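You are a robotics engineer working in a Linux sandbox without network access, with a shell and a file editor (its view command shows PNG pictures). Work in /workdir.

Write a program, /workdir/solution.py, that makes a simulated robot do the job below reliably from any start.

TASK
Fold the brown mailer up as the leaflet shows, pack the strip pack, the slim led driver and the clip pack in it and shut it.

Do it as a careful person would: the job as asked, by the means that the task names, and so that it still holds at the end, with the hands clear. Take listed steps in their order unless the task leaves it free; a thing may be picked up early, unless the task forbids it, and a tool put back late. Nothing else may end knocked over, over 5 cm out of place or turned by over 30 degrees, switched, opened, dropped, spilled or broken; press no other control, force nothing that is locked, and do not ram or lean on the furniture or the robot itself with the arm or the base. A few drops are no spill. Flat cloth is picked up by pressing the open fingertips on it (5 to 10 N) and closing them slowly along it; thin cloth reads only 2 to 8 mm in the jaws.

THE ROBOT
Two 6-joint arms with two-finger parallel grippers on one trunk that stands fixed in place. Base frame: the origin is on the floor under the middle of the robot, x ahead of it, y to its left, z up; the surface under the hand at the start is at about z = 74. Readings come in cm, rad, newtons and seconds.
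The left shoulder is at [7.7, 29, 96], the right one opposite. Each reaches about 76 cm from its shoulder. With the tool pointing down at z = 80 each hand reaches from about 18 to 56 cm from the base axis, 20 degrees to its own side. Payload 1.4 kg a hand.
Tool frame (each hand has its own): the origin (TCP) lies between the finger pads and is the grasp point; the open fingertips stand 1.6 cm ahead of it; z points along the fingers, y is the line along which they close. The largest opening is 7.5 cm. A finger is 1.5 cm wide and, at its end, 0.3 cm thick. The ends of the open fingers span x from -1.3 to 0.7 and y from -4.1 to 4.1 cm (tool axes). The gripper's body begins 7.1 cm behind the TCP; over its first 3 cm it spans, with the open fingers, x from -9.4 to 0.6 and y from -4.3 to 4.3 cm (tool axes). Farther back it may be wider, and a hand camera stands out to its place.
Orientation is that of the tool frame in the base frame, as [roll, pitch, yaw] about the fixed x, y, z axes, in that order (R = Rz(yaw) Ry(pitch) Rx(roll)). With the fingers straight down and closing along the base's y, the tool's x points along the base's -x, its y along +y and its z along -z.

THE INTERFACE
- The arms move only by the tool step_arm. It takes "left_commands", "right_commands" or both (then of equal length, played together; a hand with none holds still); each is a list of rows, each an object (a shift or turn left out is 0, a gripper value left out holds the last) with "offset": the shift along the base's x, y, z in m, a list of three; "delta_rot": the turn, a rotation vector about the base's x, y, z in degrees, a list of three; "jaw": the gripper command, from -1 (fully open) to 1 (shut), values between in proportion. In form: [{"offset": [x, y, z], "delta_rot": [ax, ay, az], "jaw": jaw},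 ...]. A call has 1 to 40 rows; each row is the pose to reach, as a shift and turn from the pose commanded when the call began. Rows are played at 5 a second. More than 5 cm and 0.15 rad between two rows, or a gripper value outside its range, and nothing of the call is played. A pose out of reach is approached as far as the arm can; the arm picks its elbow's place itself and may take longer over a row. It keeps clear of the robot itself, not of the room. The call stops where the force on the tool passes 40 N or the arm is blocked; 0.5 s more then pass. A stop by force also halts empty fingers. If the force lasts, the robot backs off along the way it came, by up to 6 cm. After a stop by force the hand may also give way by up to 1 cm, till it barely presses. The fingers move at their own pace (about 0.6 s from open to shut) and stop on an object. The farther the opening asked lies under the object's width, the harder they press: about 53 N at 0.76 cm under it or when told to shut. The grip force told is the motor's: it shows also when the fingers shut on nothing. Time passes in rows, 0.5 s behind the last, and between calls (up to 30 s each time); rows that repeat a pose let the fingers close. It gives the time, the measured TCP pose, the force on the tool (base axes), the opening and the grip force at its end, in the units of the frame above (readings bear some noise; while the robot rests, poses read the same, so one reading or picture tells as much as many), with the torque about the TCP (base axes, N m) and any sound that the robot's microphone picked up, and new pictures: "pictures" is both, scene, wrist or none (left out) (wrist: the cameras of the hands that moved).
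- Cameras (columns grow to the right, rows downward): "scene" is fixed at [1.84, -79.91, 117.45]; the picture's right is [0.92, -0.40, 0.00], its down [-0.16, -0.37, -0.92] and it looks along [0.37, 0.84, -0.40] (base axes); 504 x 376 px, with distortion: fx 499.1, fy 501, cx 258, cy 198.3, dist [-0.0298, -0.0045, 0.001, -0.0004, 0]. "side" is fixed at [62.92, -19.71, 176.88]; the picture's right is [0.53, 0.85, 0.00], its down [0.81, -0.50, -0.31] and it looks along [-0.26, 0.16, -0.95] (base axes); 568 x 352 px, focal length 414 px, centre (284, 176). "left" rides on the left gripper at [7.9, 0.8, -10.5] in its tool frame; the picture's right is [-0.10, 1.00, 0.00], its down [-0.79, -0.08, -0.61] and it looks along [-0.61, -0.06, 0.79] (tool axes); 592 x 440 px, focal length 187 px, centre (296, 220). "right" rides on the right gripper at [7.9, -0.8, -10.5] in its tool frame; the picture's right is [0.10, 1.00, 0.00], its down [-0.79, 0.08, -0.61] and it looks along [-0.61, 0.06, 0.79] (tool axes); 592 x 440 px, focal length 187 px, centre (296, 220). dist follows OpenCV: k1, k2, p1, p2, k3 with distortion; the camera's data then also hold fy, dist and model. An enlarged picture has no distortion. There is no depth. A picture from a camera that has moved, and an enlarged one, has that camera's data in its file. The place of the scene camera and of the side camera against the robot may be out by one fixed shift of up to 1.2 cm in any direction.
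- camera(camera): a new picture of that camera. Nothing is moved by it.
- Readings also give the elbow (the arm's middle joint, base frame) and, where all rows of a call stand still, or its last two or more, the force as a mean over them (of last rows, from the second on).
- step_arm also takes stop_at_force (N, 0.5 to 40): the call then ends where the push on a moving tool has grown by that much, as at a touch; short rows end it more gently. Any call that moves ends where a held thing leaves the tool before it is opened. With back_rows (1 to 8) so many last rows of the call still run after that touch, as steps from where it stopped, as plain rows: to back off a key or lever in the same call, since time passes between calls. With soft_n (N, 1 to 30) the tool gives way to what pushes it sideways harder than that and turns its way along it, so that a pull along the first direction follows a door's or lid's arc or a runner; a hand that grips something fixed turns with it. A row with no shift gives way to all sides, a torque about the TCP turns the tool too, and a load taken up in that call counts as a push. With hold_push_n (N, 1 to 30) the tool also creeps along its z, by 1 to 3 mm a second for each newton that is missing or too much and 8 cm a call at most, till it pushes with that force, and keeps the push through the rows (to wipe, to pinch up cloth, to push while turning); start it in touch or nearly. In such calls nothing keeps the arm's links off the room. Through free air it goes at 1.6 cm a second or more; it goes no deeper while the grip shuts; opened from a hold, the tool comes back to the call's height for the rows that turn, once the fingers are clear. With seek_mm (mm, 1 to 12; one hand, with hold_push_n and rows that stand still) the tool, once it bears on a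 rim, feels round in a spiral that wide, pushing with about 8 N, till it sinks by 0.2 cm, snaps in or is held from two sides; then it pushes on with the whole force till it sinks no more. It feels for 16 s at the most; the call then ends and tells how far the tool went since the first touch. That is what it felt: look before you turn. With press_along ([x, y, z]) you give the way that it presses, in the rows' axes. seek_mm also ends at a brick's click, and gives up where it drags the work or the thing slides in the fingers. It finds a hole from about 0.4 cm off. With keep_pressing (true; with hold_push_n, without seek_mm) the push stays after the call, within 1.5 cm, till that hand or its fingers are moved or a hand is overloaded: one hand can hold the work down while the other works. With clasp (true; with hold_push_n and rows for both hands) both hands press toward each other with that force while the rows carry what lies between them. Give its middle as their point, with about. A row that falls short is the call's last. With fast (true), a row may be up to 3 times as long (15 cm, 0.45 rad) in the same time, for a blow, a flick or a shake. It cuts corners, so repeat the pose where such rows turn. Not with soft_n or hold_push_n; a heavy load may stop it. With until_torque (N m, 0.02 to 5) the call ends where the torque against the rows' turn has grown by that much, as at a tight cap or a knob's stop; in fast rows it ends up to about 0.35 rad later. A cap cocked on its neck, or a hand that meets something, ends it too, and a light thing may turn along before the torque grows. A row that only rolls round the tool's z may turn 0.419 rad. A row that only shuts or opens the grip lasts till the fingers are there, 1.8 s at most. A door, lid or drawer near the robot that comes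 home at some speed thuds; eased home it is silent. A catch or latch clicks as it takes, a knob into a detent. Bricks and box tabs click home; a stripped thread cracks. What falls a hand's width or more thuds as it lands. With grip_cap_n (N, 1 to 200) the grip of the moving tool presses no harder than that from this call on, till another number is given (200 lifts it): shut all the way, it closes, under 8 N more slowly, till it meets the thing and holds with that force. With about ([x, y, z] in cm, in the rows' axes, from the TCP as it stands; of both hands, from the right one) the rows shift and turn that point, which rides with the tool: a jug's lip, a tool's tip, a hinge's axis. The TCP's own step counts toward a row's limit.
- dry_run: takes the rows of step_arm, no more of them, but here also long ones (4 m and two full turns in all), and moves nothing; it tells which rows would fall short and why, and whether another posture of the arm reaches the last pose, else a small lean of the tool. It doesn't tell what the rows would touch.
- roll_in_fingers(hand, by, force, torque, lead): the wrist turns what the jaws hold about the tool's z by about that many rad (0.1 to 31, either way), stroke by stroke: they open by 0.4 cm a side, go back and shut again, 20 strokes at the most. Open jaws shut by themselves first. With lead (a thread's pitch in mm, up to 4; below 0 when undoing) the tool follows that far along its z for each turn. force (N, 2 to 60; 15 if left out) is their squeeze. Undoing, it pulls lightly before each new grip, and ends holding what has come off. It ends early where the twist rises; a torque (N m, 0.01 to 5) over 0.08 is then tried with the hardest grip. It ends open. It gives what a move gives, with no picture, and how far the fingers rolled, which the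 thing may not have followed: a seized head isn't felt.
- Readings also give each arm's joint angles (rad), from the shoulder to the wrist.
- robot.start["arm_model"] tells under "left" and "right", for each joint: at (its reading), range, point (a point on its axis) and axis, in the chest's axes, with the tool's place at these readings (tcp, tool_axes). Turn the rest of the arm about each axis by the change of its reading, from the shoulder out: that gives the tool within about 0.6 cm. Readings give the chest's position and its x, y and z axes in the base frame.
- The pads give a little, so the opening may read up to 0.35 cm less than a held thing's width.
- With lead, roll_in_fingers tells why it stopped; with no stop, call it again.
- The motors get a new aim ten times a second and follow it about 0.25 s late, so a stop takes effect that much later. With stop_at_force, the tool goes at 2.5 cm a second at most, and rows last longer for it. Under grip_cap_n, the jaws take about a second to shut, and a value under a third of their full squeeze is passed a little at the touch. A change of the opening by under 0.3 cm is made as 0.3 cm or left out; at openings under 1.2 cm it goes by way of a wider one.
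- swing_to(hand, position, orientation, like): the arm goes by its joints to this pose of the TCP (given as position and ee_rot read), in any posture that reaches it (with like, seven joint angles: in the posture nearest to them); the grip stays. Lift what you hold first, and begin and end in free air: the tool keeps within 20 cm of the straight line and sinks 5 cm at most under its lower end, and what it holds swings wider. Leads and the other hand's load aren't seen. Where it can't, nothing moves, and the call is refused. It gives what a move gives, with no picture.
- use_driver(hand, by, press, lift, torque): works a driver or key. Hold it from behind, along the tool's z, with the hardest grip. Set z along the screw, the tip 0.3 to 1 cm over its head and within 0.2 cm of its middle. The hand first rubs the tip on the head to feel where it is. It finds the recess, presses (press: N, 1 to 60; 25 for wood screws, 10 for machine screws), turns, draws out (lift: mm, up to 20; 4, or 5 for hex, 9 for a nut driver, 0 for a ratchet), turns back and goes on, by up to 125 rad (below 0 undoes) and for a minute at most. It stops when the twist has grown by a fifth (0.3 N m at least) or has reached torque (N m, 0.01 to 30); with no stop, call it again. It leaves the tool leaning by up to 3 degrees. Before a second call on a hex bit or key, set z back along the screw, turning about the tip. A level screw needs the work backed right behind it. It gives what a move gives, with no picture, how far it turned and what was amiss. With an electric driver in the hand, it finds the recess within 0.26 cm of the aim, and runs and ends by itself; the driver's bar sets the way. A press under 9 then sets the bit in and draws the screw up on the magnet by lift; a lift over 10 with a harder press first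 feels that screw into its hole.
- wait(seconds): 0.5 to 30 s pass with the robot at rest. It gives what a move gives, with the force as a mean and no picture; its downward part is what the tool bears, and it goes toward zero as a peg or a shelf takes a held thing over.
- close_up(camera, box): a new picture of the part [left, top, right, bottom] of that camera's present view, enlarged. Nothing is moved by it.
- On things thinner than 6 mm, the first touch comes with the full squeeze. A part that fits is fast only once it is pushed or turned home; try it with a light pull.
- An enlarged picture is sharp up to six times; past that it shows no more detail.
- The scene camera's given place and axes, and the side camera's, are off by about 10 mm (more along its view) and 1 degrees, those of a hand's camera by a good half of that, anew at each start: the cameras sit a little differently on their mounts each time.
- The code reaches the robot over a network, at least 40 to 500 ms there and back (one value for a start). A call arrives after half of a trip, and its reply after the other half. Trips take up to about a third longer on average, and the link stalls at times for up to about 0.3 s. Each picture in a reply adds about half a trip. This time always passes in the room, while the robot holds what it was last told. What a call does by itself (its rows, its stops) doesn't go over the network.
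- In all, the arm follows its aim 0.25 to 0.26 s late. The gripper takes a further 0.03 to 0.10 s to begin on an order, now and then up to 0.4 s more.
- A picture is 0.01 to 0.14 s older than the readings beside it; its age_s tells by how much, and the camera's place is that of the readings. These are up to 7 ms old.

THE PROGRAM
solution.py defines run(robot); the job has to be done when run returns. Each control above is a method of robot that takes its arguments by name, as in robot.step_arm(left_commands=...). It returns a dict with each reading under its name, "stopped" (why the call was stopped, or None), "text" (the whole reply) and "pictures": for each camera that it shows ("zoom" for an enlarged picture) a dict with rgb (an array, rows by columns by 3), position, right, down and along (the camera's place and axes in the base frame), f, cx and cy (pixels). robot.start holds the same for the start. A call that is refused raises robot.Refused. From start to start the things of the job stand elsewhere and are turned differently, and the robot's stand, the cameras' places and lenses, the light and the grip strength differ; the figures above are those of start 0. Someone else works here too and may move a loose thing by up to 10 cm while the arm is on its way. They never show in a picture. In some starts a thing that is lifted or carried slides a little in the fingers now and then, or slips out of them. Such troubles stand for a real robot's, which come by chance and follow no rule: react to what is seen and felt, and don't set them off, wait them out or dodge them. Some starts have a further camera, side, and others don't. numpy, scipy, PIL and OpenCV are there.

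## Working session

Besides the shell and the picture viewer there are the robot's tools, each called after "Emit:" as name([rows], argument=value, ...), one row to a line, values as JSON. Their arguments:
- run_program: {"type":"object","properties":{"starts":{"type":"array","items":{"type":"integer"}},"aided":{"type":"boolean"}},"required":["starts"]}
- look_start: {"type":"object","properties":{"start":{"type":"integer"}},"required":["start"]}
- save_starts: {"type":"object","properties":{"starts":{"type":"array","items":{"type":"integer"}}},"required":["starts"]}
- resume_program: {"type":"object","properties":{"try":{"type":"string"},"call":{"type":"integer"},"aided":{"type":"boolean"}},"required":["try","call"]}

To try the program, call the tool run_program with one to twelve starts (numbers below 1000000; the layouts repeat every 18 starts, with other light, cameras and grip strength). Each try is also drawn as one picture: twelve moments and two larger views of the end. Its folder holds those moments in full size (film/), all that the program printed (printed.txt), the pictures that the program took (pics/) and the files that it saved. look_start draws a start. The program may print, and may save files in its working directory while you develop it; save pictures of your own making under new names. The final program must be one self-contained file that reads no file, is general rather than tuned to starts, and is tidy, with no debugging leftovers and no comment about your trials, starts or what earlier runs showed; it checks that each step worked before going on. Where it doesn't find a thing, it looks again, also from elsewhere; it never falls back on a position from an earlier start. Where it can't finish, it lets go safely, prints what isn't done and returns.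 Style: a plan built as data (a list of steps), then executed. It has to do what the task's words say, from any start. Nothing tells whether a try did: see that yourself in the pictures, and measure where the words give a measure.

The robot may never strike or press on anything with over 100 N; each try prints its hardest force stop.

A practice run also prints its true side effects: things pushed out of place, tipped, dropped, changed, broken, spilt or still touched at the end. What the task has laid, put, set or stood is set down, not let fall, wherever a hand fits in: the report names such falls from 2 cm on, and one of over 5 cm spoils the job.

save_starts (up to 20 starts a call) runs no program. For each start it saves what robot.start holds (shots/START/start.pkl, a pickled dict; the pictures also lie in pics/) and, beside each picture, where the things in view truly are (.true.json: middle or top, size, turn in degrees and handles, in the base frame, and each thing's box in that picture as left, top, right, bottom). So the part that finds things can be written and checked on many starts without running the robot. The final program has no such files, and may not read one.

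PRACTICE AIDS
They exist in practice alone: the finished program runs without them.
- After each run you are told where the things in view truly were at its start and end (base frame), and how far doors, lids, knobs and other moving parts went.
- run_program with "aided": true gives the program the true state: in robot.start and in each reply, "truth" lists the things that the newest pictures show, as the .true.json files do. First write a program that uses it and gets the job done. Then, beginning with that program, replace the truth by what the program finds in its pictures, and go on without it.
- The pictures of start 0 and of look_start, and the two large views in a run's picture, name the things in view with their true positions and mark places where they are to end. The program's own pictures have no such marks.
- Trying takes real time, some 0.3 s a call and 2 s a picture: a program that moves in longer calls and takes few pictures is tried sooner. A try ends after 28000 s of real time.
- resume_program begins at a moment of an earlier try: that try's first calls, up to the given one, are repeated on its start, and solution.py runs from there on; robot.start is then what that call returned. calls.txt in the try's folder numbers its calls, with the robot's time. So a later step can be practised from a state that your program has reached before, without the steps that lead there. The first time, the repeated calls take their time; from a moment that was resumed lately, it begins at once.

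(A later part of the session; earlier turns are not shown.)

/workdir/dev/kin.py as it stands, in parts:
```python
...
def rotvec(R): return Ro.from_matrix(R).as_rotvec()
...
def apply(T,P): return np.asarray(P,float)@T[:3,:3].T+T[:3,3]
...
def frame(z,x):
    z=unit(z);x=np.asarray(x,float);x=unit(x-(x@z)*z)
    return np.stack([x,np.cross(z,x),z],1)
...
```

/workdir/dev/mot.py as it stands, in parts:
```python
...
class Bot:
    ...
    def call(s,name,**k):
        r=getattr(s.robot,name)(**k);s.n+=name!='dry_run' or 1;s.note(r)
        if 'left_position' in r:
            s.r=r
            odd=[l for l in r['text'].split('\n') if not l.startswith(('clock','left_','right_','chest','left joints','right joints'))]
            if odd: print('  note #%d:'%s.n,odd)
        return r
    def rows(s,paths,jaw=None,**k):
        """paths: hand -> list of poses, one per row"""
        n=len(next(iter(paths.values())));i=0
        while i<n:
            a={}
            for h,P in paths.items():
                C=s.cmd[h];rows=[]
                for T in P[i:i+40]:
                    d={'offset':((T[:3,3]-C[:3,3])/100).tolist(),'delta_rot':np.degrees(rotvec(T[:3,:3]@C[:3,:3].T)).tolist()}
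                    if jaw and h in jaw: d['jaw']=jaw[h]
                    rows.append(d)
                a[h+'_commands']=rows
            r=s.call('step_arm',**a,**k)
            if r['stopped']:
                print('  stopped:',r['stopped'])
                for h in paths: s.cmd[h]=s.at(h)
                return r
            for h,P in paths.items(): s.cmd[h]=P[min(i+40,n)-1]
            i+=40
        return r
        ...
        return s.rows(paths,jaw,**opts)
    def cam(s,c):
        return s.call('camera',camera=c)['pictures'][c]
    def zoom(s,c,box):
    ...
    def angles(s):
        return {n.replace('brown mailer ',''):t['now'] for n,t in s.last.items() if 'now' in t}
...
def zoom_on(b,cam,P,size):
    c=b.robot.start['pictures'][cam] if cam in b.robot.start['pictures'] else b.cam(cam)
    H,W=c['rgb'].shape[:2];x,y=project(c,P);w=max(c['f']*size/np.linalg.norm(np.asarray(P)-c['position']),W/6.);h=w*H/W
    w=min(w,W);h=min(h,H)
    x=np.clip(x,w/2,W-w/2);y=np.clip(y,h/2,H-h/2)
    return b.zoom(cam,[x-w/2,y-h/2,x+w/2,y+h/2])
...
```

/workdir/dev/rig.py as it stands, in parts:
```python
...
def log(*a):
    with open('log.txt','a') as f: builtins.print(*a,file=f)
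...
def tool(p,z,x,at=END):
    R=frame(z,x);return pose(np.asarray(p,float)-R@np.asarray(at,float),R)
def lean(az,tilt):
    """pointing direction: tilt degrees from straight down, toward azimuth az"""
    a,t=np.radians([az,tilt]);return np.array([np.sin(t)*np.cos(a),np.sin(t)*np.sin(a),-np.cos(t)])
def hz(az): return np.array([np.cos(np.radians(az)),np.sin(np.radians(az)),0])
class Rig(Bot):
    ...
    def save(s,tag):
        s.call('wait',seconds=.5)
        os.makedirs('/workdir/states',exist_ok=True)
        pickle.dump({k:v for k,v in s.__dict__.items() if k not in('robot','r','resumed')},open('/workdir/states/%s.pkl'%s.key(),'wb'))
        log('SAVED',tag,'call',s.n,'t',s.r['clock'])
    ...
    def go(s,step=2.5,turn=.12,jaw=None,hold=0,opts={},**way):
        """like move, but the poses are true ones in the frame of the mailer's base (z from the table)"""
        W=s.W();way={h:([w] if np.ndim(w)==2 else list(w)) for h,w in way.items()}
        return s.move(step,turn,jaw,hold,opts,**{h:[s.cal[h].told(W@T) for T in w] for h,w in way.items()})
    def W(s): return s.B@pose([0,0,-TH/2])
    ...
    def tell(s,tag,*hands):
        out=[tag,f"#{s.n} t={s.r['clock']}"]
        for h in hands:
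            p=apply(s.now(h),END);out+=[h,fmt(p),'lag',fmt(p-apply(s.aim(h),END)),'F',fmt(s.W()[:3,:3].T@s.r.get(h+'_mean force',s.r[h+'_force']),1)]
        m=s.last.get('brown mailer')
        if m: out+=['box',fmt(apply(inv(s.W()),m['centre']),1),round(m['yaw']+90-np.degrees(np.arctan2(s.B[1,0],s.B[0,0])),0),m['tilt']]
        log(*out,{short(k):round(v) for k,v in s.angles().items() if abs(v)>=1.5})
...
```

View /workdir/tmp/a.png

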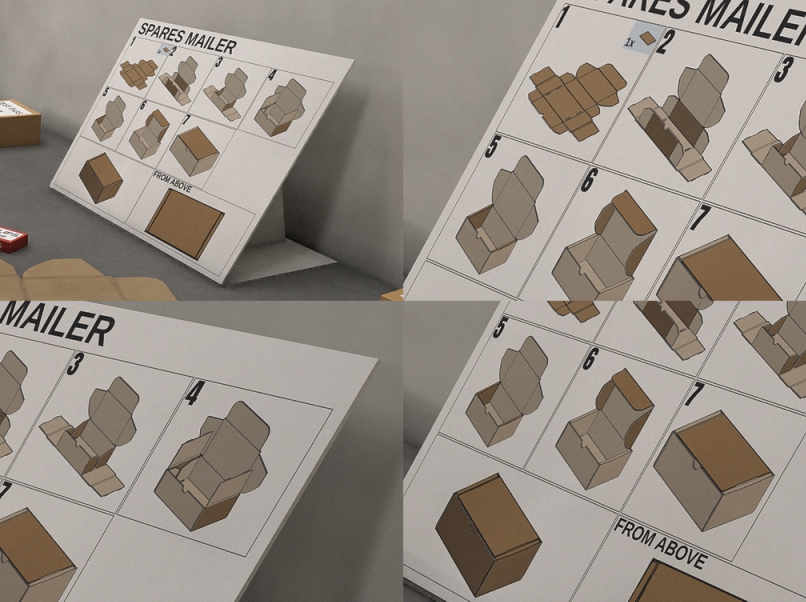

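```bash
cd /workdir; python3 - <<'E'
s=open('dev/mot.py').read()
s=s.replace("""            if r['stopped']:
                print('  stopped:',r['stopped'])
""","""            if r['stopped'] or 'out of reach' in r['text']:
                print('  stopped:',r['stopped']);s.short=True
""")
s=s.replace("""        n=len(next(iter(paths.values())));i=0
""","""        n=len(next(iter(paths.values())));i=0;s.short=False
""")
s=s.replace("""    def cam(s,c):
""","""    def dry(s,h,T):
        C=s.cmd[h]
        t=s.robot.dry_run(**{h+'_commands':[{'offset':((T[:3,3]-C[:3,3])/100).tolist(),'delta_rot':np.degrees(rotvec(T[:3,:3]@C[:3,:3].T)).tolist()}]})['text'];s.n+=1
        return t
    def cam(s,c):
""")
open('dev/mot.py','w').write(s)
E
cat > solution.py <<'E'
import sys;sys.path.insert(0,'/workdir/dev')
from rig import *
def run(robot):
    b=Rig(robot)
    H=lambda z:tool([3.5,-6,z],lean(80,25),hz(180))
    F=lambda u,z,t=0:tool([u,4,z],lean(0,t),hz(90))
    b.go(left=F(-13.5,6),right=H(4),jaw={'left':1,'right':1})
    b.go(left=F(-13.5,.6),right=H(-.3),hold=1);b.tell('down','left','right')
    b.go(left=F(-13.5,-.1),hold=1);b.tell('table','left')
    b.go(left=F(-12.55,-.1),step=.3,hold=1);b.tell('push','left')
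    R=6.75
    for th in (5,10,20,30,45):
        a=np.radians(th);b.go(left=F(-5.9-(R-.15-th*.02)*np.cos(a),(R-th*.02)*np.sin(a)-.1),step=.3,hold=1);b.tell('lift %d'%th,'left')
        if th==20: zoom_on(b,'scene',apply(b.W(),[-10,4,2]),20)
    b.save('lifted')
E
```

```text
(no output)
```

Emit:
resume_program(try="007_start2", call=9, aided=true)

```text
start 2: the program ran to its end; ended at 48 s after 12 calls; force stops 0; side effects: mailer is still touched; picture: runs/010_start2/film.png
truly, at the start (base frame, cm): brown mailer middle [36.3, 6.1, 74.1], turned -97.0 degrees; strip pack middle [26.1, -25.4, 74.8], turned -113.0 degrees; brown mailer inside top [36.7, 6.0, 74.3], turned -97.0 degrees; slim led driver middle [41.6, 39.9, 74.9], turned -89.0 degrees; clip pack middle [58.9, 34.8, 74.8], turned 174.0 degrees; brown mailer right front ear middle [25.9, -4.9, 74.1], turned to -0.0 degrees (shut 90.0, open 0.0); blue plug middle [26.3, 65.8, 74.7], turned -90.0 degrees; brown mailer right outer wall middle [34.8, -7.0, 74.1], turned to -0.0 degrees (shut 90.0, open 0.0); brown mailer right wall top middle [34.4, -10.7, 74.1], turned to 0.0 degrees (shut 90.0, open 0.0); brown mailer right inner wall middle [33.9, -14.3, 74.1], turned to 0.0 degrees (shut 90.0, open 0.0); brown mailer front wall middle [27.2, 7.1, 74.1], turned to 0.0 degrees (shut 90.0, open 0.0); blue test lead middle [40.7, 65.7, 74.3]; brown mailer right back ear middle [44.0, -7.0, 74.1], turned to 0.0 degrees (shut 90.0, open 0.0); brown mailer back wall middle [45.5, 5.0, 74.1], turned to -0.0 degrees (shut 90.0, open 0.0); brown mailer left front ear middle [28.7, 19.2, 74.1], turned to -0.0 degrees (shut 90.0, open 0.0); brown mailer right lid wing middle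 [53.3, -7.2, 74.1], turned to 0.0 degrees (shut 90.0, open 0.0)
truly, at the end (base frame, cm): brown mailer middle [36.4, 6.1, 74.1], turned -97.0 degrees; strip pack middle [26.1, -25.4, 74.8], turned -113.0 degrees; brown mailer inside top [36.8, 6.1, 74.3], turned -97.0 degrees; slim led driver middle [41.6, 39.9, 74.9], turned -89.0 degrees; clip pack middle [58.9, 34.8, 74.8], turned 174.0 degrees; brown mailer front wall middle [27.2, 7.2, 74.2], turned to 0.4 degrees (shut 90.0, open 0.0); brown mailer right outer wall middle [34.8, -7.0, 74.1], turned to 0.0 degrees (shut 90.0, open 0.0); brown mailer right back ear middle [44.0, -7.0, 74.1], turned to 0.0 degrees (shut 90.0, open 0.0); brown mailer back wall middle [45.6, 5.0, 74.1], turned to 0.0 degrees (shut 90.0, open 0.0); brown mailer left front ear middle [28.8, 19.2, 74.2], turned to -0.0 degrees (shut 90.0, open 0.0); brown mailer right wall top middle [34.4, -10.6, 74.2], turned to -0.0 degrees (shut 90.0, open 0.0); brown mailer right front ear middle [25.9, -4.8, 74.2], turned to 0.0 degrees (shut 90.0, open 0.0); brown mailer right inner wall middle [33.9, -14.2, 74.2], turned to -0.0 degrees (shut 90.0, open 0.0); brown mailer left outer wall middle [37.9, 19.2, 74.2], turned to 0.0 degrees (shut 90.0, open 0.0); brown mailer right lid wing middle [53.3, -7.2, 74.2], turned to 0.0 degrees (shut 90.0, open 0.0); brown mailer lid middle [54.6, 3.9, 74.2], turned to -0.0 degrees (shut 90.0, open 0.0)
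truly, parts that move: brown mailer right front ear turns from 90 (shut) to 0 (open) degrees: -0 at the start, -0 to -0 on the way, 0 at the end; brown mailer right outer wall turns from 90 (shut) to 0 (open) degrees: -0 at the start, -0 to -0 on the way, 0 at the end; brown mailer right wall top turns from 90 (shut) to 0 (open) degrees: 0 at the start, 0 to 0 on the way, -0 at the end; brown mailer right inner wall turns from 90 (shut) to 0 (open) degrees: 0 at the start, 0 to 0 on the way, -0 at the end; brown mailer front wall turns from 90 (shut) to 0 (open) degrees: 0 at the start, 0 to 0.4 on the way, 0.4 at the end; brown mailer right back ear turns from 90 (shut) to 0 (open) degrees: 0 at the start, 0 to 0 on the way, 0 at the end; brown mailer back wall turns from 90 (shut) to 0 (open) degrees: -0 at the start, -0 to -0 on the way, 0 at the end; brown mailer left front ear turns from 90 (shut) to 0 (open) degrees: -0 at the start, -0 to -0 on the way, -0 at the end
```

```bash
cd /workdir; ./L
```

```text
/workdir/runs/010_start2/
state off by [0.0, 0.02, 0.02, 0.0, 0.01, 0.02, 0.01]
resumed /workdir/states/30.2_36.46_13.0_80.14_36.38_-6.84_80.1.pkl
down #11 t=35.1 left [-13.56, 3.85, 0.68] lag [-0.06, -0.15, 0.08] F [-0.5, 1.0, 1.9] right [3.46, -5.93, 0.05] lag [-0.04, 0.07, 0.35] F [0.5, -0.9, 4.8] box [-0.0, 0.0, 0.1] -0.0 0 {}
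table #12 t=36.2 left [-13.58, 3.97, -0.0] lag [-0.08, -0.03, 0.1] F [0.1, -0.2, 1.1] box [-0.0, 0.0, 0.1] -0.0 0 {}
push #13 t=38.0 left [-12.8, 3.9, -0.04] lag [-0.25, -0.1, 0.06] F [-2.1, 0.7, 1.1] box [-0.0, 0.0, 0.1] -0.0 0 {}
lift 5 #14 t=39.5 left [-12.65, 4.02, 0.38] lag [-0.28, 0.02, -0.1] F [-0.7, -0.4, -2.8] box [0.1, 0.0, 0.1] -0.0 0 {}
lift 10 #15 t=40.8 left [-12.33, 3.92, 0.93] lag [-0.13, -0.08, -0.11] F [-0.1, -0.4, -1.7] box [0.1, 0.0, 0.1] -0.0 0 {}
lift 20 #16 t=42.6 left [-11.86, 3.94, 1.98] lag [-0.13, -0.06, -0.09] F [-0.4, -0.6, -2.3] box [0.1, 0.0, 0.1] -0.0 0 {}
lift 30 #19 t=45.0 left [-11.24, 3.97, 2.87] lag [-0.14, -0.03, -0.11] F [-0.6, -1.1, -2.3] box [0.1, 0.0, 0.1] -0.0 0 {}
lift 45 #20 t=47.2 left [-10.1, 3.9, 3.94] lag [-0.17, -0.1, -0.1] F [-0.8, -0.4, -1.4] box [0.1, 0.0, 0.1] -0.0 0 {}
SAVED lifted call 21 t 48.4
```

```bash
cd /workdir; cat > solution.py <<'E'
import sys;sys.path.insert(0,'/workdir/dev')
from rig import *
def run(robot):
    b=Rig(robot)
    H=lambda z:tool([3.5,-6,z],lean(80,25),hz(180))
    b.go(left=tool([-13.5,4,6],lean(0,0),hz(90)),right=H(4),jaw={'left':1,'right':1})
    b.go(right=H(-1),hold=1);b.tell('hold','right')
    for t,push in ((0,.8),(12,.4),(12,.8)):
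        F=lambda u,z:tool([u,4,z],lean(0,t),hz(90))
        b.go(left=[F(-13.5,3),F(-13.5,-.1)],hold=1);b.tell('table','left')
        b.go(left=F(-12.85+push,-.1),step=.3,hold=1);b.tell('push','left')
        for z in (.2,.5,.8,1.2,1.8):
            b.go(left=F(-12.85+push+z*z/13,z),step=.15,hold=1);b.tell('lift %.1f'%z,'left');log(b.angles().get('front wall'))
            if z==.5: zoom_on(b,'scene',apply(b.W(),[-12,4,1]),8)
        b.go(left=F(-14,2))
E
```

```text
(no output)
```

Emit:
resume_program(try="007_start2", call=9, aided=true)

```text
start 2: the program ran to its end; ended at 75 s after 32 calls; force stops 0; side effects: mailer is still touched; picture: runs/011_start2/film.png
truly, at the start (base frame, cm): brown mailer middle [36.3, 6.1, 74.1], turned -97.0 degrees; strip pack middle [26.1, -25.4, 74.8], turned -113.0 degrees; brown mailer inside top [36.7, 6.0, 74.3], turned -97.0 degrees; slim led driver middle [41.6, 39.9, 74.9], turned -89.0 degrees; clip pack middle [58.9, 34.8, 74.8], turned 174.0 degrees; brown mailer right front ear middle [25.9, -4.9, 74.1], turned to -0.0 degrees (shut 90.0, open 0.0); blue plug middle [26.3, 65.8, 74.7], turned -90.0 degrees; brown mailer right outer wall middle [34.8, -7.0, 74.1], turned to -0.0 degrees (shut 90.0, open 0.0); brown mailer right wall top middle [34.4, -10.7, 74.1], turned to 0.0 degrees (shut 90.0, open 0.0); brown mailer right inner wall middle [33.9, -14.3, 74.1], turned to 0.0 degrees (shut 90.0, open 0.0); brown mailer front wall middle [27.2, 7.1, 74.1], turned to 0.0 degrees (shut 90.0, open 0.0); blue test lead middle [40.7, 65.7, 74.3]; brown mailer right back ear middle [44.0, -7.0, 74.1], turned to 0.0 degrees (shut 90.0, open 0.0); brown mailer back wall middle [45.5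, 5.0, 74.1], turned to -0.0 degrees (shut 90.0, open 0.0); brown mailer left front ear middle [28.7, 19.2, 74.1], turned to -0.0 degrees (shut 90.0, open 0.0); brown mailer right lid wing middle [53.3, -7.2, 74.1], turned to 0.0 degrees (shut 90.0, open 0.0)
truly, at the end (base frame, cm): brown mailer middle [36.5, 6.5, 74.1], turned -97.0 degrees; strip pack middle [26.1, -25.4, 74.8], turned -113.0 degrees; brown mailer inside top [36.9, 6.5, 74.3], turned -97.0 degrees; slim led driver middle [41.6, 39.9, 74.9], turned -89.0 degrees; clip pack middle [58.9, 34.8, 74.8], turned 174.0 degrees; brown mailer front wall middle [27.4, 7.7, 74.2], turned to 0.0 degrees (shut 90.0, open 0.0); brown mailer right outer wall middle [34.8, -6.6, 74.1], turned to 0.0 degrees (shut 90.0, open 0.0); brown mailer right back ear middle [44.0, -6.7, 74.2], turned to 0.0 degrees (shut 90.0, open 0.0); brown mailer back wall middle [45.7, 5.3, 74.1], turned to 0.0 degrees (shut 90.0, open 0.0); brown mailer left front ear middle [29.0, 19.7, 74.2], turned to 0.0 degrees (shut 90.0, open 0.0); brown mailer right wall top middle [34.3, -10.2, 74.2], turned to -0.0 degrees (shut 90.0, open 0.0); brown mailer right front ear middle [25.9, -4.3, 74.2], turned to 0.0 degrees (shut 90.0, open 0.0); brown mailer right inner wall middle [33.9, -13.8, 74.2], turned to -0.0 degrees (shut 90.0, open 0.0); brown mailer right lid wing middle [53.3, -6.9, 74.2], turned to 0.0 degrees (shut 90.0, open 0.0); brown mailer lid middle [54.7, 4.2, 74.2], turned to -0.0 degrees (shut 90.0, open 0.0); brown mailer left outer wall middle [38.2, 19.6, 74.2], turned to 0.0 degrees (shut 90.0, open 0.0)
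truly, parts that move: brown mailer right front ear turns from 90 (shut) to 0 (open) degrees: -0 at the start, -0 to -0 on the way, 0 at the end; brown mailer right outer wall turns from 90 (shut) to 0 (open) degrees: -0 at the start, -0 to -0 on the way, 0 at the end; brown mailer right wall top turns from 90 (shut) to 0 (open) degrees: 0 at the start, 0 to 0 on the way, -0 at the end; brown mailer right inner wall turns from 90 (shut) to 0 (open) degrees: 0 at the start, 0 to 0 on the way, -0 at the end; brown mailer front wall turns from 90 (shut) to 0 (open) degrees: 0 at the start, 0 to 1.4 on the way, 0 at the end; brown mailer right back ear turns from 90 (shut) to 0 (open) degrees: 0 at the start, 0 to 0 on the way, 0 at the end; brown mailer back wall turns from 90 (shut) to 0 (open) degrees: -0 at the start, -0 to -0 on the way, 0 at the end; brown mailer left front ear turns from 90 (shut) to 0 (open) degrees: -0 at the start, -0 to -0 on the way, 0 at the end
```

```bash
cd /workdir; ./L
```

```text
/workdir/runs/011_start2/
state off by [0.0, 0.02, 0.02, 0.0, 0.01, 0.02, 0.01]
resumed /workdir/states/30.2_36.46_13.0_80.14_36.38_-6.84_80.1.pkl
hold #11 t=35.1 right [3.4, -5.78, -0.14] lag [-0.1, 0.22, 0.86] F [0.4, -5.8, 14.2] box [0.0, 0.2, 0.1] -0.0 0 {}
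table #12 t=36.9 left [-13.61, 3.98, 0.03] lag [-0.11, -0.02, 0.13] F [-0.4, 0.7, 2.4] box [0.0, 0.2, 0.1] -0.0 0 {}
push #13 t=38.8 left [-12.58, 4.18, -0.01] lag [-0.53, 0.18, 0.09] F [-4.1, 1.6, 0.8] box [0.1, 0.3, 0.1] -0.0 0 {}
lift 0.2 #14 t=40.3 left [-12.53, 4.2, 0.13] lag [-0.49, 0.2, -0.07] F [-1.7, -0.1, -2.6] box [0.1, 0.3, 0.1] -0.0 0 {}
0.7
lift 0.5 #15 t=41.9 left [-12.53, 4.17, 0.42] lag [-0.5, 0.17, -0.08] F [-0.6, 0.3, -2.1] box [0.1, 0.3, 0.1] -0.0 0 {}
1.4
lift 0.8 #18 t=44.1 left [-12.27, 4.02, 0.72] lag [-0.27, 0.02, -0.08] F [0.7, -0.7, -1.4] box [0.1, 0.4, 0.1] -0.0 0 {}
1.3
lift 1.2 #19 t=45.6 left [-12.16, 3.96, 1.06] lag [-0.22, -0.04, -0.14] F [-0.4, -0.4, -1.9] box [0.1, 0.4, 0.1] -0.0 0 {}
1.3
lift 1.8 #20 t=47.6 left [-11.93, 3.87, 1.71] lag [-0.13, -0.13, -0.09] F [-1.0, -0.1, -2.0] box [0.1, 0.4, 0.1] -0.0 0 {}
1.3
  note #22: ["left hand out of reach, approached as far as the arm can: row 2 (row 2: the arm would meet the robot's body; short by 0.5 cm and 0.105 rad)"]
  stopped: None
table #22 t=49.6 left [-13.83, 4.02, 2.5] lag [0.0, 0.0, 0.0] F [1.1, -0.3, -1.8] box [0.1, 0.4, 0.1] -0.0 0 {}
push #23 t=52.6 left [-12.52, 4.12, 0.11] lag [-0.07, 0.12, 0.21] F [-2.3, -0.6, 11.4] box [0.1, 0.4, 0.1] -0.0 0 {}
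lift 0.2 #24 t=54.1 left [-12.48, 4.09, 0.19] lag [-0.03, 0.09, -0.01] F [-1.5, -2.7, 2.5] box [0.1, 0.4, 0.1] -0.0 0 {}
-0.0
lift 0.5 #25 t=55.7 left [-12.36, 3.97, 0.42] lag [0.07, -0.03, -0.08] F [-0.7, -0.9, -2.5] box [0.1, 0.4, 0.1] -0.0 0 {}
0.0
lift 0.8 #28 t=57.9 left [-12.36, 3.98, 0.69] lag [0.04, -0.02, -0.11] F [0.3, -0.6, -1.6] box [0.1, 0.4, 0.1] -0.0 0 {}
0.0
lift 1.2 #29 t=59.4 left [-12.31, 4.0, 1.06] lag [0.03, 0.0, -0.14] F [-0.1, -0.9, -1.3] box [0.1, 0.4, 0.1] -0.0 0 {}
0.0
lift 1.8 #30 t=61.4 left [-12.2, 3.97, 1.75] lag [0.0, -0.03, -0.05] F [-0.2, 0.2, -2.9] box [0.1, 0.4, 0.1] -0.0 0 {}
0.0
  note #31: ["left hand out of reach, approached as far as the arm can: row 1 (row 1: the arm would meet the robot's body; short by 1.3 cm and 0.0 rad)"]
  stopped: None
  note #32: ["left hand out of reach, approached as far as the arm can: row 1 (row 1: the arm would meet the robot's body; short by 1.5 cm and 0.017 rad)"]
  stopped: None
table #32 t=63.2 left [-12.62, 3.93, 1.78] lag [0.0, 0.0, 0.0] F [2.0, -1.3, -2.2] box [0.1, 0.4, 0.1] -0.0 0 {}
push #33 t=65.6 left [-12.27, 4.08, 0.2] lag [-0.22, 0.08, 0.3] F [-3.1, 0.6, 9.7] box [0.1, 0.4, 0.1] -0.0 0 {}
lift 0.2 #34 t=67.1 left [-12.17, 4.02, 0.33] lag [-0.12, 0.02, 0.13] F [-1.0, 0.8, -0.2] box [0.1, 0.4, 0.1] -0.0 0 {}
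-0.0
lift 0.5 #35 t=68.7 left [-12.18, 4.05, 0.51] lag [-0.15, 0.05, 0.01] F [0.2, -0.3, -1.4] box [0.1, 0.4, 0.1] -0.0 0 {}
-0.0
lift 0.8 #38 t=70.9 left [-12.1, 4.06, 0.76] lag [-0.1, 0.06, -0.04] F [0.1, -0.4, -3.0] box [0.1, 0.4, 0.1] -0.0 0 {}
-0.0
lift 1.2 #39 t=72.4 left [-12.09, 4.09, 1.2] lag [-0.15, 0.09, -0.0] F [0.2, -0.6, -1.5] box [0.1, 0.4, 0.1] -0.0 0 {}
-0.0
lift 1.8 #40 t=74.3 left [-11.9, 4.09, 1.8] lag [-0.1, 0.09, -0.0] F [-0.1, 0.2, -2.3] box [0.1, 0.4, 0.1] -0.0 0 {}
0.0
  note #41: ["left hand out of reach, approached as far as the arm can: row 1 (row 1: the arm would meet the robot's body; short by 1.4 cm and 0.0 rad)"]
  stopped: None
```

```bash
cd /workdir; cat > solution.py <<'E'
import sys;sys.path.insert(0,'/workdir/dev')
from rig import *
def run(robot):
    b=Rig(robot)
    H=lambda z:tool([-2,-3,z],lean(80,25),hz(180))
    w=1.5
    def F(v,z,u=-9,t=50):
        R=frame(lean(-90,t),hz(180));s=-np.sign(R[2,1])
        return tool([u,v,z],lean(-90,t),hz(180),at=[.08,s*(w/2+.22),1.6])
    b.go(left=F(17,6),right=H(4),jaw={'left':1-2*w/7.5,'right':1})
    b.go(right=H(-1),hold=1);b.tell('hold','right');log(b.r['left_width'])
    for push in (.4,.4,.8):
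        b.go(left=[F(16.2,1),F(16.2,-.1)],hold=1);b.tell('table','left')
        b.go(left=F(15.25-push,-.1),step=.3,hold=1);b.tell('push','left');log(b.angles().get('left front ear'),b.angles().get('front wall'))
        for z in (.2,.5,.8,1.2):
            b.go(left=F(15.25-push-z*z/11,z),step=.15,hold=1);b.tell('lift %.1f'%z,'left');log(b.angles().get('left front ear'),b.angles().get('front wall'))
            if z==.5: zoom_on(b,'left',apply(b.W(),[-9,15,1]),8)
        b.go(left=F(17,1.2));b.tell('off')
    b.save('ear')
E
sed -i 's/c=b.robot.start\[.pictures.\]\[cam\] if cam in b.robot.start\[.pictures.\] else b.cam(cam)/c=b.robot.start["pictures"][cam] if cam in b.robot.start["pictures"] and cam not in SIDE else b.cam(cam)/' dev/mot.py; grep -n "def zoom_on" -A2 dev/mot.py
```

```text
74:def zoom_on(b,cam,P,size):
75-    c=b.robot.start["pictures"][cam] if cam in b.robot.start["pictures"] and cam not in SIDE else b.cam(cam)
76-    H,W=c['rgb'].shape[:2];x,y=project(c,P);w=max(c['f']*size/np.linalg.norm(np.asarray(P)-c['position']),W/6.);h=w*H/W
```

Emit:
resume_program(try="007_start2", call=9, aided=true)

```text
start 2: the program ran to its end; ended at 69 s after 30 calls; force stops 0; side effects: mailer is still touched; picture: runs/012_start2/film.png
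truly, at the start (base frame, cm): brown mailer middle [36.3, 6.1, 74.1], turned -97.0 degrees; strip pack middle [26.1, -25.4, 74.8], turned -113.0 degrees; brown mailer inside top [36.7, 6.0, 74.3], turned -97.0 degrees; slim led driver middle [41.6, 39.9, 74.9], turned -89.0 degrees; clip pack middle [58.9, 34.8, 74.8], turned 174.0 degrees; brown mailer right front ear middle [25.9, -4.9, 74.1], turned to -0.0 degrees (shut 90.0, open 0.0); blue plug middle [26.3, 65.8, 74.7], turned -90.0 degrees; brown mailer right outer wall middle [34.8, -7.0, 74.1], turned to -0.0 degrees (shut 90.0, open 0.0); brown mailer right wall top middle [34.4, -10.7, 74.1], turned to 0.0 degrees (shut 90.0, open 0.0); brown mailer right inner wall middle [33.9, -14.3, 74.1], turned to 0.0 degrees (shut 90.0, open 0.0); brown mailer front wall middle [27.2, 7.1, 74.1], turned to 0.0 degrees (shut 90.0, open 0.0); blue test lead middle [40.7, 65.7, 74.3]; brown mailer right back ear middle [44.0, -7.0, 74.1], turned to 0.0 degrees (shut 90.0, open 0.0); brown mailer back wall middle [45.5, 5.0, 74.1], turned to -0.0 degrees (shut 90.0, open 0.0); brown mailer left front ear middle [28.7, 19.2, 74.1], turned to -0.0 degrees (shut 90.0, open 0.0); brown mailer right lid wing middle [53.3, -7.2, 74.1], turned to 0.0 degrees (shut 90.0, open 0.0)
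truly, at the end (base frame, cm): brown mailer middle [36.4, 6.6, 74.1], turned -97.0 degrees; strip pack middle [26.1, -25.4, 74.8], turned -113.0 degrees; brown mailer inside top [36.8, 6.6, 74.3], turned -97.0 degrees; slim led driver middle [41.6, 39.9, 74.9], turned -89.0 degrees; clip pack middle [58.9, 34.8, 74.8], turned 174.0 degrees; brown mailer left front ear middle [28.7, 19.7, 74.2], turned to 0.8 degrees (shut 90.0, open 0.0); brown mailer front wall middle [27.2, 7.7, 74.1], turned to 0.0 degrees (shut 90.0, open 0.0); brown mailer left wall top middle [38.3, 23.4, 74.2], turned to -0.0 degrees (shut 90.0, open 0.0); brown mailer right outer wall middle [34.9, -6.5, 74.2], turned to 0.0 degrees (shut 90.0, open 0.0); brown mailer left inner wall middle [38.7, 27.0, 74.2], turned to -0.0 degrees (shut 90.0, open 0.0); brown mailer left outer wall middle [37.9, 19.7, 74.2], turned to 0.1 degrees (shut 90.0, open 0.0); brown mailer right front ear middle [25.9, -4.4, 74.2], turned to 0.0 degrees (shut 90.0, open 0.0); brown mailer back wall middle [45.6, 5.6, 74.1], turned to -0.0 degrees (shut 90.0, open 0.0); brown mailer right wall top middle [34.5, -10.1, 74.2], turned to -0.0 degrees (shut 90.0, open 0.0); brown mailer right back ear middle [44.1, -6.5, 74.2], turned to 0.0 degrees (shut 90.0, open 0.0); brown mailer right inner wall middle [34.0, -13.7, 74.2], turned to -0.0 degrees (shut 90.0, open 0.0)
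truly, parts that move: brown mailer right front ear turns from 90 (shut) to 0 (open) degrees: -0 at the start, -0 to -0 on the way, 0 at the end; brown mailer right outer wall turns from 90 (shut) to 0 (open) degrees: -0 at the start, -0 to -0 on the way, 0 at the end; brown mailer right wall top turns from 90 (shut) to 0 (open) degrees: 0 at the start, 0 to 0 on the way, -0 at the end; brown mailer right inner wall turns from 90 (shut) to 0 (open) degrees: 0 at the start, 0 to 0 on the way, -0 at the end; brown mailer front wall turns from 90 (shut) to 0 (open) degrees: 0 at the start, 0 to 0.3 on the way, 0 at the end; brown mailer right back ear turns from 90 (shut) to 0 (open) degrees: 0 at the start, 0 to 0 on the way, 0 at the end; brown mailer back wall turns from 90 (shut) to 0 (open) degrees: -0 at the start, -0 to -0 on the way, -0 at the end; brown mailer left front ear turns from 90 (shut) to 0 (open) degrees: -0 at the start, -0 to 4.4 on the way, 0.8 at the end
```

```bash
cd /workdir; ./L
```

```text
/workdir/runs/012_start2/
state off by [0.0, 0.02, 0.02, 0.0, 0.01, 0.02, 0.01]
resumed /workdir/states/30.2_36.46_13.0_80.14_36.38_-6.84_80.1.pkl
hold #11 t=33.9 right [-2.02, -2.65, -0.12] lag [-0.02, 0.35, 0.88] F [0.7, -7.1, 14.7] box [0.0, 0.4, 0.1] -0.0 0 {}
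1.46
table #12 t=35.6 left [-9.14, 15.67, 0.8] lag [-0.14, 0.09, 0.16] F [-1.9, 1.9, 4.8] box [0.0, 0.4, 0.1] -0.0 0 {}
push #13 t=37.6 left [-9.11, 14.72, 0.76] lag [-0.11, 0.5, 0.12] F [1.1, 12.2, 11.6] box [0.0, 0.5, 0.1] -0.0 0 {}
-0.0 0.0
lift 0.2 #14 t=39.1 left [-9.1, 14.73, 0.8] lag [-0.1, 0.51, -0.14] F [2.9, 11.7, 6.1] box [0.0, 0.5, 0.1] -0.0 0 {}
0.0 0.0
lift 0.5 #15 t=40.7 left [-9.09, 14.78, 0.85] lag [-0.09, 0.58, -0.39] F [1.3, 8.2, 1.3] box [0.0, 0.5, 0.1] -0.0 0 {}
0.1 0.0
lift 0.8 #18 t=42.9 left [-9.08, 14.79, 0.99] lag [-0.08, 0.62, -0.55] F [0.4, 5.8, -2.4] box [0.0, 0.5, 0.1] -0.0 0 {}
1.4 0.0
lift 1.2 #19 t=44.5 left [-9.1, 14.76, 1.28] lag [-0.1, 0.67, -0.67] F [0.8, 5.4, -1.3] box [0.0, 0.5, 0.1] -0.0 0 {'Lfe': 4}
4.4 0.0
off #20 t=45.4 box [0.0, 0.5, 0.1] -0.0 0 {}
table #21 t=46.7 left [-9.14, 15.67, 0.79] lag [-0.14, 0.1, 0.15] F [-0.6, 1.6, 6.5] box [0.0, 0.5, 0.1] -0.0 0 {}
push #22 t=48.6 left [-9.22, 14.73, 0.74] lag [-0.22, 0.5, 0.09] F [0.6, 15.1, 11.4] box [0.0, 0.5, 0.1] -0.0 0 {}
0.5 0.1
lift 0.2 #23 t=50.2 left [-9.13, 14.76, 0.79] lag [-0.13, 0.54, -0.16] F [1.3, 13.3, 7.2] box [0.0, 0.5, 0.1] -0.0 0 {}
0.6 0.0
lift 0.5 #24 t=51.7 left [-9.12, 14.78, 0.82] lag [-0.12, 0.58, -0.43] F [0.6, 9.3, 2.3] box [0.0, 0.5, 0.1] -0.0 0 {}
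0.6 0.0
lift 0.8 #27 t=54.0 left [-9.1, 14.83, 0.96] lag [-0.1, 0.66, -0.58] F [0.8, 5.1, -2.1] box [0.0, 0.5, 0.1] -0.0 0 {'Lfe': 2}
1.7 0.0
lift 1.2 #28 t=55.5 left [-9.09, 14.79, 1.23] lag [-0.09, 0.69, -0.71] F [0.6, 6.3, -2.8] box [0.0, 0.5, 0.1] -0.0 0 {'Lfe': 4}
4.4 0.0
off #29 t=56.4 box [0.0, 0.5, 0.1] -0.0 0 {}
table #30 t=57.8 left [-9.13, 15.67, 0.8] lag [-0.13, 0.09, 0.16] F [-0.5, 1.8, 5.7] box [0.0, 0.5, 0.1] -0.0 0 {}
push #31 t=59.9 left [-9.32, 14.64, 0.7] lag [-0.32, 0.81, 0.05] F [-0.0, 19.0, 17.4] box [0.0, 0.5, 0.1] -0.0 0 {}
0.3 0.3
lift 0.2 #32 t=61.4 left [-9.32, 14.67, 0.76] lag [-0.32, 0.85, -0.18] F [1.6, 17.0, 11.7] box [0.0, 0.5, 0.1] -0.0 0 {}
0.4 0.0
lift 0.5 #33 t=63.0 left [-9.18, 14.72, 0.82] lag [-0.18, 0.91, -0.42] F [2.0, 15.5, 8.3] box [0.0, 0.5, 0.1] -0.0 0 {}
0.5 0.0
lift 0.8 #36 t=65.2 left [-9.15, 14.75, 0.86] lag [-0.15, 0.98, -0.68] F [1.5, 12.4, 3.0] box [0.0, 0.5, 0.1] -0.0 0 {}
0.6 0.0
lift 1.2 #37 t=66.7 left [-9.13, 14.74, 0.89] lag [-0.13, 1.05, -1.05] F [0.7, 8.7, -2.8] box [0.0, 0.5, 0.1] -0.0 0 {}
1.1 0.0
off #38 t=67.9 box [0.0, 0.5, 0.1] -0.0 0 {}
SAVED ear call 39 t 69.1
```

```bash
cd /workdir; cat > solution.py <<'E'
import sys;sys.path.insert(0,'/workdir/dev')
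from rig import *
def run(robot):
    b=Rig(robot)
    H=lambda z:tool([-2,-3,z],lean(80,5),hz(180))
    w=1.5
    def F(v,z,u=-9,t=50):
        R=frame(lean(-90,t),hz(180));s=-np.sign(R[2,1])
        return tool([u,v,z],lean(-90,t),hz(180),at=[.08,s*(w/2),1.6])
    def A(th,r,t=50,off=0):
        a=np.radians(th);return F(9.49+r*np.cos(a)+off*np.sin(a),.135+r*np.sin(a)-off*np.cos(a),t=t)
    def ear(): return b.angles().get('left front ear')
    b.go(left=F(17,6),right=H(4),jaw={'left':1-2*w/7.5,'right':1})
    b.go(right=H(-1),hold=1);b.tell('hold','right');log(b.r['left_width'])
    b.go(left=[F(16.2,1),F(16.2,.1)],hold=1);b.tell('table','left')
    b.go(left=F(14.7,.1),step=.3,hold=1);b.tell('push','left')
    last=0
    for th in (10,20,30,40,50,60):
        b.go(left=[A(t,5.56-.35) for t in range(last+5,th+1,5)],step=.3,hold=1);b.tell('lift %d'%th,'left');last=th
    b.go(left=A(65,4.3,off=.14),step=.3,hold=1);b.tell('behind','left')
    for top in (70,90,120,150,170):
        e=ear();b.go(left=[A(t,4.3,off=.14,t=np.interp(t,[0,90,150],[50,50,0])) for t in range(int(min(e,top)),top+1,5)],step=1,hold=2);b.tell('at %d'%top,'left')
        b.go(left=[A(t,4.3,off=.14,t=np.interp(t,[0,90,150],[50,50,0])) for t in range(top,14,-5)],step=1,hold=0);b.tell('let go','left')
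        b.call('wait',seconds=3);b.tell('3 s')
        b.call('wait',seconds=10);b.tell('13 s')
    b.save('ear')
E
```

```text
(no output)
```

Emit:
resume_program(try="007_start2", call=9, aided=true)

```text
start 2: the program ran to its end; ended at 170 s after 32 calls; force stops 0; side effects: mailer is still touched; picture: runs/013_start2/film.png
truly, at the start (base frame, cm): brown mailer middle [36.3, 6.1, 74.1], turned -97.0 degrees; strip pack middle [26.1, -25.4, 74.8], turned -113.0 degrees; brown mailer inside top [36.7, 6.0, 74.3], turned -97.0 degrees; slim led driver middle [41.6, 39.9, 74.9], turned -89.0 degrees; clip pack middle [58.9, 34.8, 74.8], turned 174.0 degrees; brown mailer right front ear middle [25.9, -4.9, 74.1], turned to -0.0 degrees (shut 90.0, open 0.0); blue plug middle [26.3, 65.8, 74.7], turned -90.0 degrees; brown mailer right outer wall middle [34.8, -7.0, 74.1], turned to -0.0 degrees (shut 90.0, open 0.0); brown mailer right wall top middle [34.4, -10.7, 74.1], turned to 0.0 degrees (shut 90.0, open 0.0); brown mailer right inner wall middle [33.9, -14.3, 74.1], turned to 0.0 degrees (shut 90.0, open 0.0); brown mailer front wall middle [27.2, 7.1, 74.1], turned to 0.0 degrees (shut 90.0, open 0.0); blue test lead middle [40.7, 65.7, 74.3]; brown mailer right back ear middle [44.0, -7.0, 74.1], turned to 0.0 degrees (shut 90.0, open 0.0); brown mailer back wall middle [45.5, 5.0, 74.1], turned to -0.0 degrees (shut 90.0, open 0.0); brown mailer left front ear middle [28.7, 19.2, 74.1], turned to -0.0 degrees (shut 90.0, open 0.0); brown mailer right lid wing middle [53.3, -7.2, 74.1], turned to 0.0 degrees (shut 90.0, open 0.0)
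truly, at the end (base frame, cm): brown mailer middle [36.3, 6.1, 74.1], turned -97.0 degrees; strip pack middle [26.1, -25.4, 74.8], turned -113.0 degrees; brown mailer inside top [36.7, 6.1, 74.3], turned -97.0 degrees; slim led driver middle [41.6, 39.9, 74.9], turned -89.0 degrees; clip pack middle [58.9, 34.8, 74.8], turned 174.0 degrees; brown mailer front wall middle [27.1, 7.2, 74.1], turned to 0.0 degrees (shut 90.0, open 0.0); brown mailer left front ear middle [28.6, 19.3, 74.2], turned to 0.0 degrees (shut 90.0, open 0.0); brown mailer right outer wall middle [34.7, -7.0, 74.2], turned to 0.0 degrees (shut 90.0, open 0.0); brown mailer right front ear middle [25.8, -4.8, 74.2], turned to 0.0 degrees (shut 90.0, open 0.0); brown mailer back wall middle [45.5, 5.1, 74.1], turned to 0.0 degrees (shut 90.0, open 0.0); brown mailer left outer wall middle [37.8, 19.3, 74.1], turned to 0.0 degrees (shut 90.0, open 0.0); brown mailer right wall top middle [34.3, -10.6, 74.2], turned to -0.0 degrees (shut 90.0, open 0.0); brown mailer right back ear middle [43.9, -7.0, 74.1], turned to 0.0 degrees (shut 90.0, open 0.0); brown mailer left wall top middle [38.3, 22.9, 74.2], turned to -0.0 degrees (shut 90.0, open 0.0); brown mailer right inner wall middle [33.9, -14.2, 74.2], turned to -0.0 degrees (shut 90.0, open 0.0); brown mailer left inner wall middle [38.7, 26.5, 74.2], turned to -0.0 degrees (shut 90.0, open 0.0)
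truly, parts that move: brown mailer right front ear turns from 90 (shut) to 0 (open) degrees: -0 at the start, -0 to -0 on the way, 0 at the end; brown mailer right outer wall turns from 90 (shut) to 0 (open) degrees: -0 at the start, -0 to -0 on the way, 0 at the end; brown mailer right wall top turns from 90 (shut) to 0 (open) degrees: 0 at the start, 0 to 0 on the way, -0 at the end; brown mailer right inner wall turns from 90 (shut) to 0 (open) degrees: 0 at the start, 0 to 0 on the way, -0 at the end; brown mailer front wall turns from 90 (shut) to 0 (open) degrees: 0 at the start, 0 to 0 on the way, 0 at the end; brown mailer right back ear turns from 90 (shut) to 0 (open) degrees: 0 at the start, 0 to 0 on the way, 0 at the end; brown mailer back wall turns from 90 (shut) to 0 (open) degrees: -0 at the start, -0 to -0 on the way, 0 at the end; brown mailer left front ear turns from 90 (shut) to 0 (open) degrees: -0 at the start, -0 to 4.9 on the way, 0 at the end
```

```bash
cd /workdir; ./L
```

```text
/workdir/runs/013_start2/
state off by [0.0, 0.02, 0.02, 0.0, 0.01, 0.02, 0.01]
resumed /workdir/states/30.2_36.46_13.0_80.14_36.38_-6.84_80.1.pkl
hold #11 t=33.9 right [-2.08, -3.05, -0.13] lag [-0.08, -0.05, 0.87] F [-0.6, -4.5, 14.9] box [-0.0, 0.0, 0.1] -0.0 0 {}
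1.46
table #12 t=35.6 left [-9.13, 15.83, 0.83] lag [-0.13, 0.11, 0.15] F [-1.2, 0.8, 3.8] box [-0.0, 0.0, 0.1] -0.0 0 {}
push #13 t=37.8 left [-9.06, 14.45, 0.79] lag [-0.06, 0.24, 0.12] F [1.4, 4.9, 4.4] box [-0.0, 0.0, 0.1] -0.0 0 {}
lift 10 #14 t=39.5 left [-9.08, 14.36, 1.32] lag [-0.08, 0.22, -0.29] F [-0.0, 3.8, -3.1] box [-0.0, 0.0, 0.1] -0.0 0 {'Lfe': 5}
lift 20 #15 t=41.2 left [-9.06, 14.05, 2.24] lag [-0.06, 0.15, -0.26] F [0.7, 1.5, -2.2] box [-0.0, 0.0, 0.1] -0.0 0 {}
lift 30 #16 t=43.0 left [-8.99, 13.69, 3.18] lag [0.01, 0.17, -0.13] F [1.4, 1.6, -2.6] box [-0.0, 0.0, 0.1] -0.0 0 {}
lift 40 #17 t=44.7 left [-9.1, 13.12, 3.9] lag [-0.1, 0.12, -0.16] F [1.3, 1.9, -1.6] box [-0.0, 0.0, 0.1] -0.0 0 {}
lift 50 #18 t=46.5 left [-9.09, 12.48, 4.56] lag [-0.09, 0.12, -0.14] F [1.7, 1.3, -1.9] box [-0.0, 0.0, 0.1] -0.0 0 {}
lift 60 #19 t=48.2 left [-9.15, 11.72, 5.08] lag [-0.15, 0.1, -0.14] F [1.8, 1.7, -1.8] box [-0.0, 0.0, 0.1] -0.0 0 {}
behind #20 t=49.9 left [-9.02, 11.04, 4.52] lag [-0.02, 0.09, -0.03] F [0.2, 1.2, 1.3] box [-0.0, 0.0, 0.1] -0.0 0 {}
at 70 #21 t=54.9 left [-9.1, 10.68, 4.66] lag [-0.1, 0.07, -0.04] F [1.1, 0.8, -1.4] box [-0.0, 0.0, 0.1] -0.0 0 {}
let go #22 t=58.0 left [-9.01, 13.08, 1.86] lag [-0.01, -0.12, 0.17] F [-2.4, -1.8, 1.5] box [-0.0, 0.0, 0.1] -0.0 0 {}
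3 s #23 t=61.7 box [-0.0, 0.0, 0.1] -0.0 0 {}
13 s #24 t=72.4 box [-0.0, 0.0, 0.1] -0.0 0 {}
at 90 #25 t=77.6 left [-9.03, 9.3, 4.86] lag [-0.03, 0.16, -0.15] F [0.8, 0.6, -0.9] box [-0.0, 0.0, 0.1] -0.0 0 {}
let go #26 t=81.5 left [-9.04, 13.06, 1.86] lag [-0.04, -0.14, 0.17] F [-1.3, -1.6, 1.4] box [-0.0, 0.0, 0.1] -0.0 0 {}
3 s #27 t=85.3 box [-0.0, 0.0, 0.1] -0.0 0 {}
13 s #28 t=96.0 box [-0.0, 0.0, 0.1] -0.0 0 {}
at 120 #29 t=102.4 left [-8.96, 6.7, 4.24] lag [0.04, -0.08, -0.01] F [-1.7, 0.0, -0.2] box [-0.0, 0.0, 0.1] -0.0 0 {}
let go #30 t=107.5 left [-8.99, 13.03, 1.81] lag [0.01, -0.17, 0.13] F [-0.9, -0.9, 2.7] box [-0.0, 0.0, 0.1] -0.0 0 {}
3 s #31 t=111.3 box [-0.0, 0.0, 0.1] -0.0 0 {}
13 s #32 t=122.0 box [-0.0, 0.0, 0.1] -0.0 0 {}
  note #33: ['left hand out of reach, approached as far as the arm can: row 31 (row 31: the arm would meet the other arm; short by 0.6 cm and 0.087 rad)']
  stopped: None
at 150 #33 t=128.9 left [-8.94, 5.5, 3.19] lag [0.0, 0.0, 0.0] F [-1.6, 0.1, 0.9] box [-0.0, 0.0, 0.1] -0.0 0 {}
  note #34: ['left hand out of reach, approached as far as the arm can: row 1 (row 1: the arm would meet the other arm; short by 0.4 cm and 0.087 rad)']
  stopped: None
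let go #34 t=129.9 left [-8.93, 5.5, 3.19] lag [0.0, 0.0, 0.0] F [-2.4, 1.2, 0.5] box [-0.0, 0.0, 0.1] -0.0 0 {}
3 s #35 t=133.6 box [-0.0, 0.0, 0.1] -0.0 0 {}
13 s #36 t=144.4 box [-0.0, 0.0, 0.1] -0.0 0 {}
  note #37: ['left hand out of reach, approached as far as the arm can: row 39 (row 39: the arm would meet the other arm; short by 0.6 cm and 0.087 rad)']
  stopped: None
at 170 #37 t=152.9 left [-9.0, 5.61, 3.19] lag [0.0, 0.0, 0.0] F [-3.4, 2.2, 0.9] box [-0.0, 0.0, 0.1] -0.0 0 {}
  note #38: ['left hand out of reach, approached as far as the arm can: row 1 (row 1: the arm would meet the other arm; short by 0.8 cm and 0.052 rad)']
  stopped: None
let go #38 t=153.9 left [-8.99, 5.6, 3.2] lag [0.0, 0.0, 0.0] F [-2.6, 0.2, 0.5] box [-0.0, 0.0, 0.1] -0.0 0 {}
3 s #39 t=157.6 box [-0.0, 0.0, 0.1] -0.0 0 {}
13 s #40 t=168.4 box [-0.0, 0.0, 0.1] -0.0 0 {}
SAVED ear call 41 t 169.6
```

```bash
cd /workdir; python3 - <<'E'
s=open('solution.py').read()
s=s.replace("H=lambda z:tool([-2,-3,z],lean(80,5),hz(180))","H=lambda z:tool([-2,-8,z],lean(80,8),hz(180))")
s=s.replace("F(14.7,.1)","F(14.3,.1)").replace("5.56-.35","5.56-.75")
s=s.replace("    b.go(left=A(65","    if ear()<20: return\n    b.go(left=A(65")
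s=s.replace("seconds=10","seconds=6")
open('solution.py','w').write(s)
E
```

```text
(no output)
```

Emit:
resume_program(try="007_start2", call=9, aided=true)

```text
start 2: the program ran to its end; ended at 155 s after 32 calls; force stops 0; side effects: mailer is still touched; mailer left front ear is still touched; picture: runs/014_start2/film.png
truly, at the start (base frame, cm): brown mailer middle [36.3, 6.1, 74.1], turned -97.0 degrees; strip pack middle [26.1, -25.4, 74.8], turned -113.0 degrees; brown mailer inside top [36.7, 6.0, 74.3], turned -97.0 degrees; slim led driver middle [41.6, 39.9, 74.9], turned -89.0 degrees; clip pack middle [58.9, 34.8, 74.8], turned 174.0 degrees; brown mailer right front ear middle [25.9, -4.9, 74.1], turned to -0.0 degrees (shut 90.0, open 0.0); blue plug middle [26.3, 65.8, 74.7], turned -90.0 degrees; brown mailer right outer wall middle [34.8, -7.0, 74.1], turned to -0.0 degrees (shut 90.0, open 0.0); brown mailer right wall top middle [34.4, -10.7, 74.1], turned to 0.0 degrees (shut 90.0, open 0.0); brown mailer right inner wall middle [33.9, -14.3, 74.1], turned to 0.0 degrees (shut 90.0, open 0.0); brown mailer front wall middle [27.2, 7.1, 74.1], turned to 0.0 degrees (shut 90.0, open 0.0); blue test lead middle [40.7, 65.7, 74.3]; brown mailer right back ear middle [44.0, -7.0, 74.1], turned to 0.0 degrees (shut 90.0, open 0.0); brown mailer back wall middle [45.5, 5.0, 74.1], turned to -0.0 degrees (shut 90.0, open 0.0); brown mailer left front ear middle [28.7, 19.2, 74.1], turned to -0.0 degrees (shut 90.0, open 0.0); brown mailer right lid wing middle [53.3, -7.2, 74.1], turned to 0.0 degrees (shut 90.0, open 0.0)
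truly, at the end (base frame, cm): brown mailer middle [35.9, 5.8, 74.1], turned -94.0 degrees; strip pack middle [26.1, -25.4, 74.8], turned -113.0 degrees; brown mailer inside top [36.3, 5.8, 74.3], turned -94.0 degrees; slim led driver middle [41.6, 39.9, 74.9], turned -89.0 degrees; clip pack middle [58.9, 34.8, 74.8], turned 174.0 degrees; brown mailer left front ear middle [27.7, 18.2, 75.5], turned to 29.8 degrees (shut 90.0, open 0.0); brown mailer right outer wall middle [34.9, -7.4, 74.2], turned to 0.2 degrees (shut 90.0, open 0.0); brown mailer right front ear middle [25.9, -5.6, 74.2], turned to 0.1 degrees (shut 90.0, open 0.0); brown mailer left outer wall middle [36.9, 18.9, 74.2], turned to 0.0 degrees (shut 90.0, open 0.0); brown mailer left wall top middle [37.2, 22.6, 74.2], turned to -0.0 degrees (shut 90.0, open 0.0); brown mailer right wall top middle [34.7, -11.1, 74.2], turned to -0.0 degrees (shut 90.0, open 0.0); brown mailer left inner wall middle [37.5, 26.2, 74.2], turned to -0.0 degrees (shut 90.0, open 0.0); brown mailer front wall middle [26.7, 6.5, 74.1], turned to 0.0 degrees (shut 90.0, open 0.0); brown mailer right back ear middle [44.1, -7.0, 74.2], turned to 0.0 degrees (shut 90.0, open 0.0); brown mailer right inner wall middle [34.4, -14.7, 74.2], turned to -0.0 degrees (shut 90.0, open 0.0); brown mailer back wall middle [45.2, 5.1, 74.2], turned to 0.0 degrees (shut 90.0, open 0.0)
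truly, parts that move: brown mailer right front ear turns from 90 (shut) to 0 (open) degrees: -0 at the start, -0 to 0.2 on the way, 0.1 at the end; brown mailer right outer wall turns from 90 (shut) to 0 (open) degrees: -0 at the start, -0 to 0.2 on the way, 0.2 at the end; brown mailer right wall top turns from 90 (shut) to 0 (open) degrees: 0 at the start, 0 to 0 on the way, -0 at the end; brown mailer right inner wall turns from 90 (shut) to 0 (open) degrees: 0 at the start, 0 to 0 on the way, -0 at the end; brown mailer front wall turns from 90 (shut) to 0 (open) degrees: 0 at the start, 0 to 0.1 on the way, 0 at the end; brown mailer right back ear turns from 90 (shut) to 0 (open) degrees: 0 at the start, 0 to 0 on the way, 0 at the end; brown mailer back wall turns from 90 (shut) to 0 (open) degrees: -0 at the start, -0 to -0 on the way, 0 at the end; brown mailer left front ear turns from 90 (shut) to 0 (open) degrees: -0 at the start, -0 to 161.2 on the way, 29.8 at the end
```

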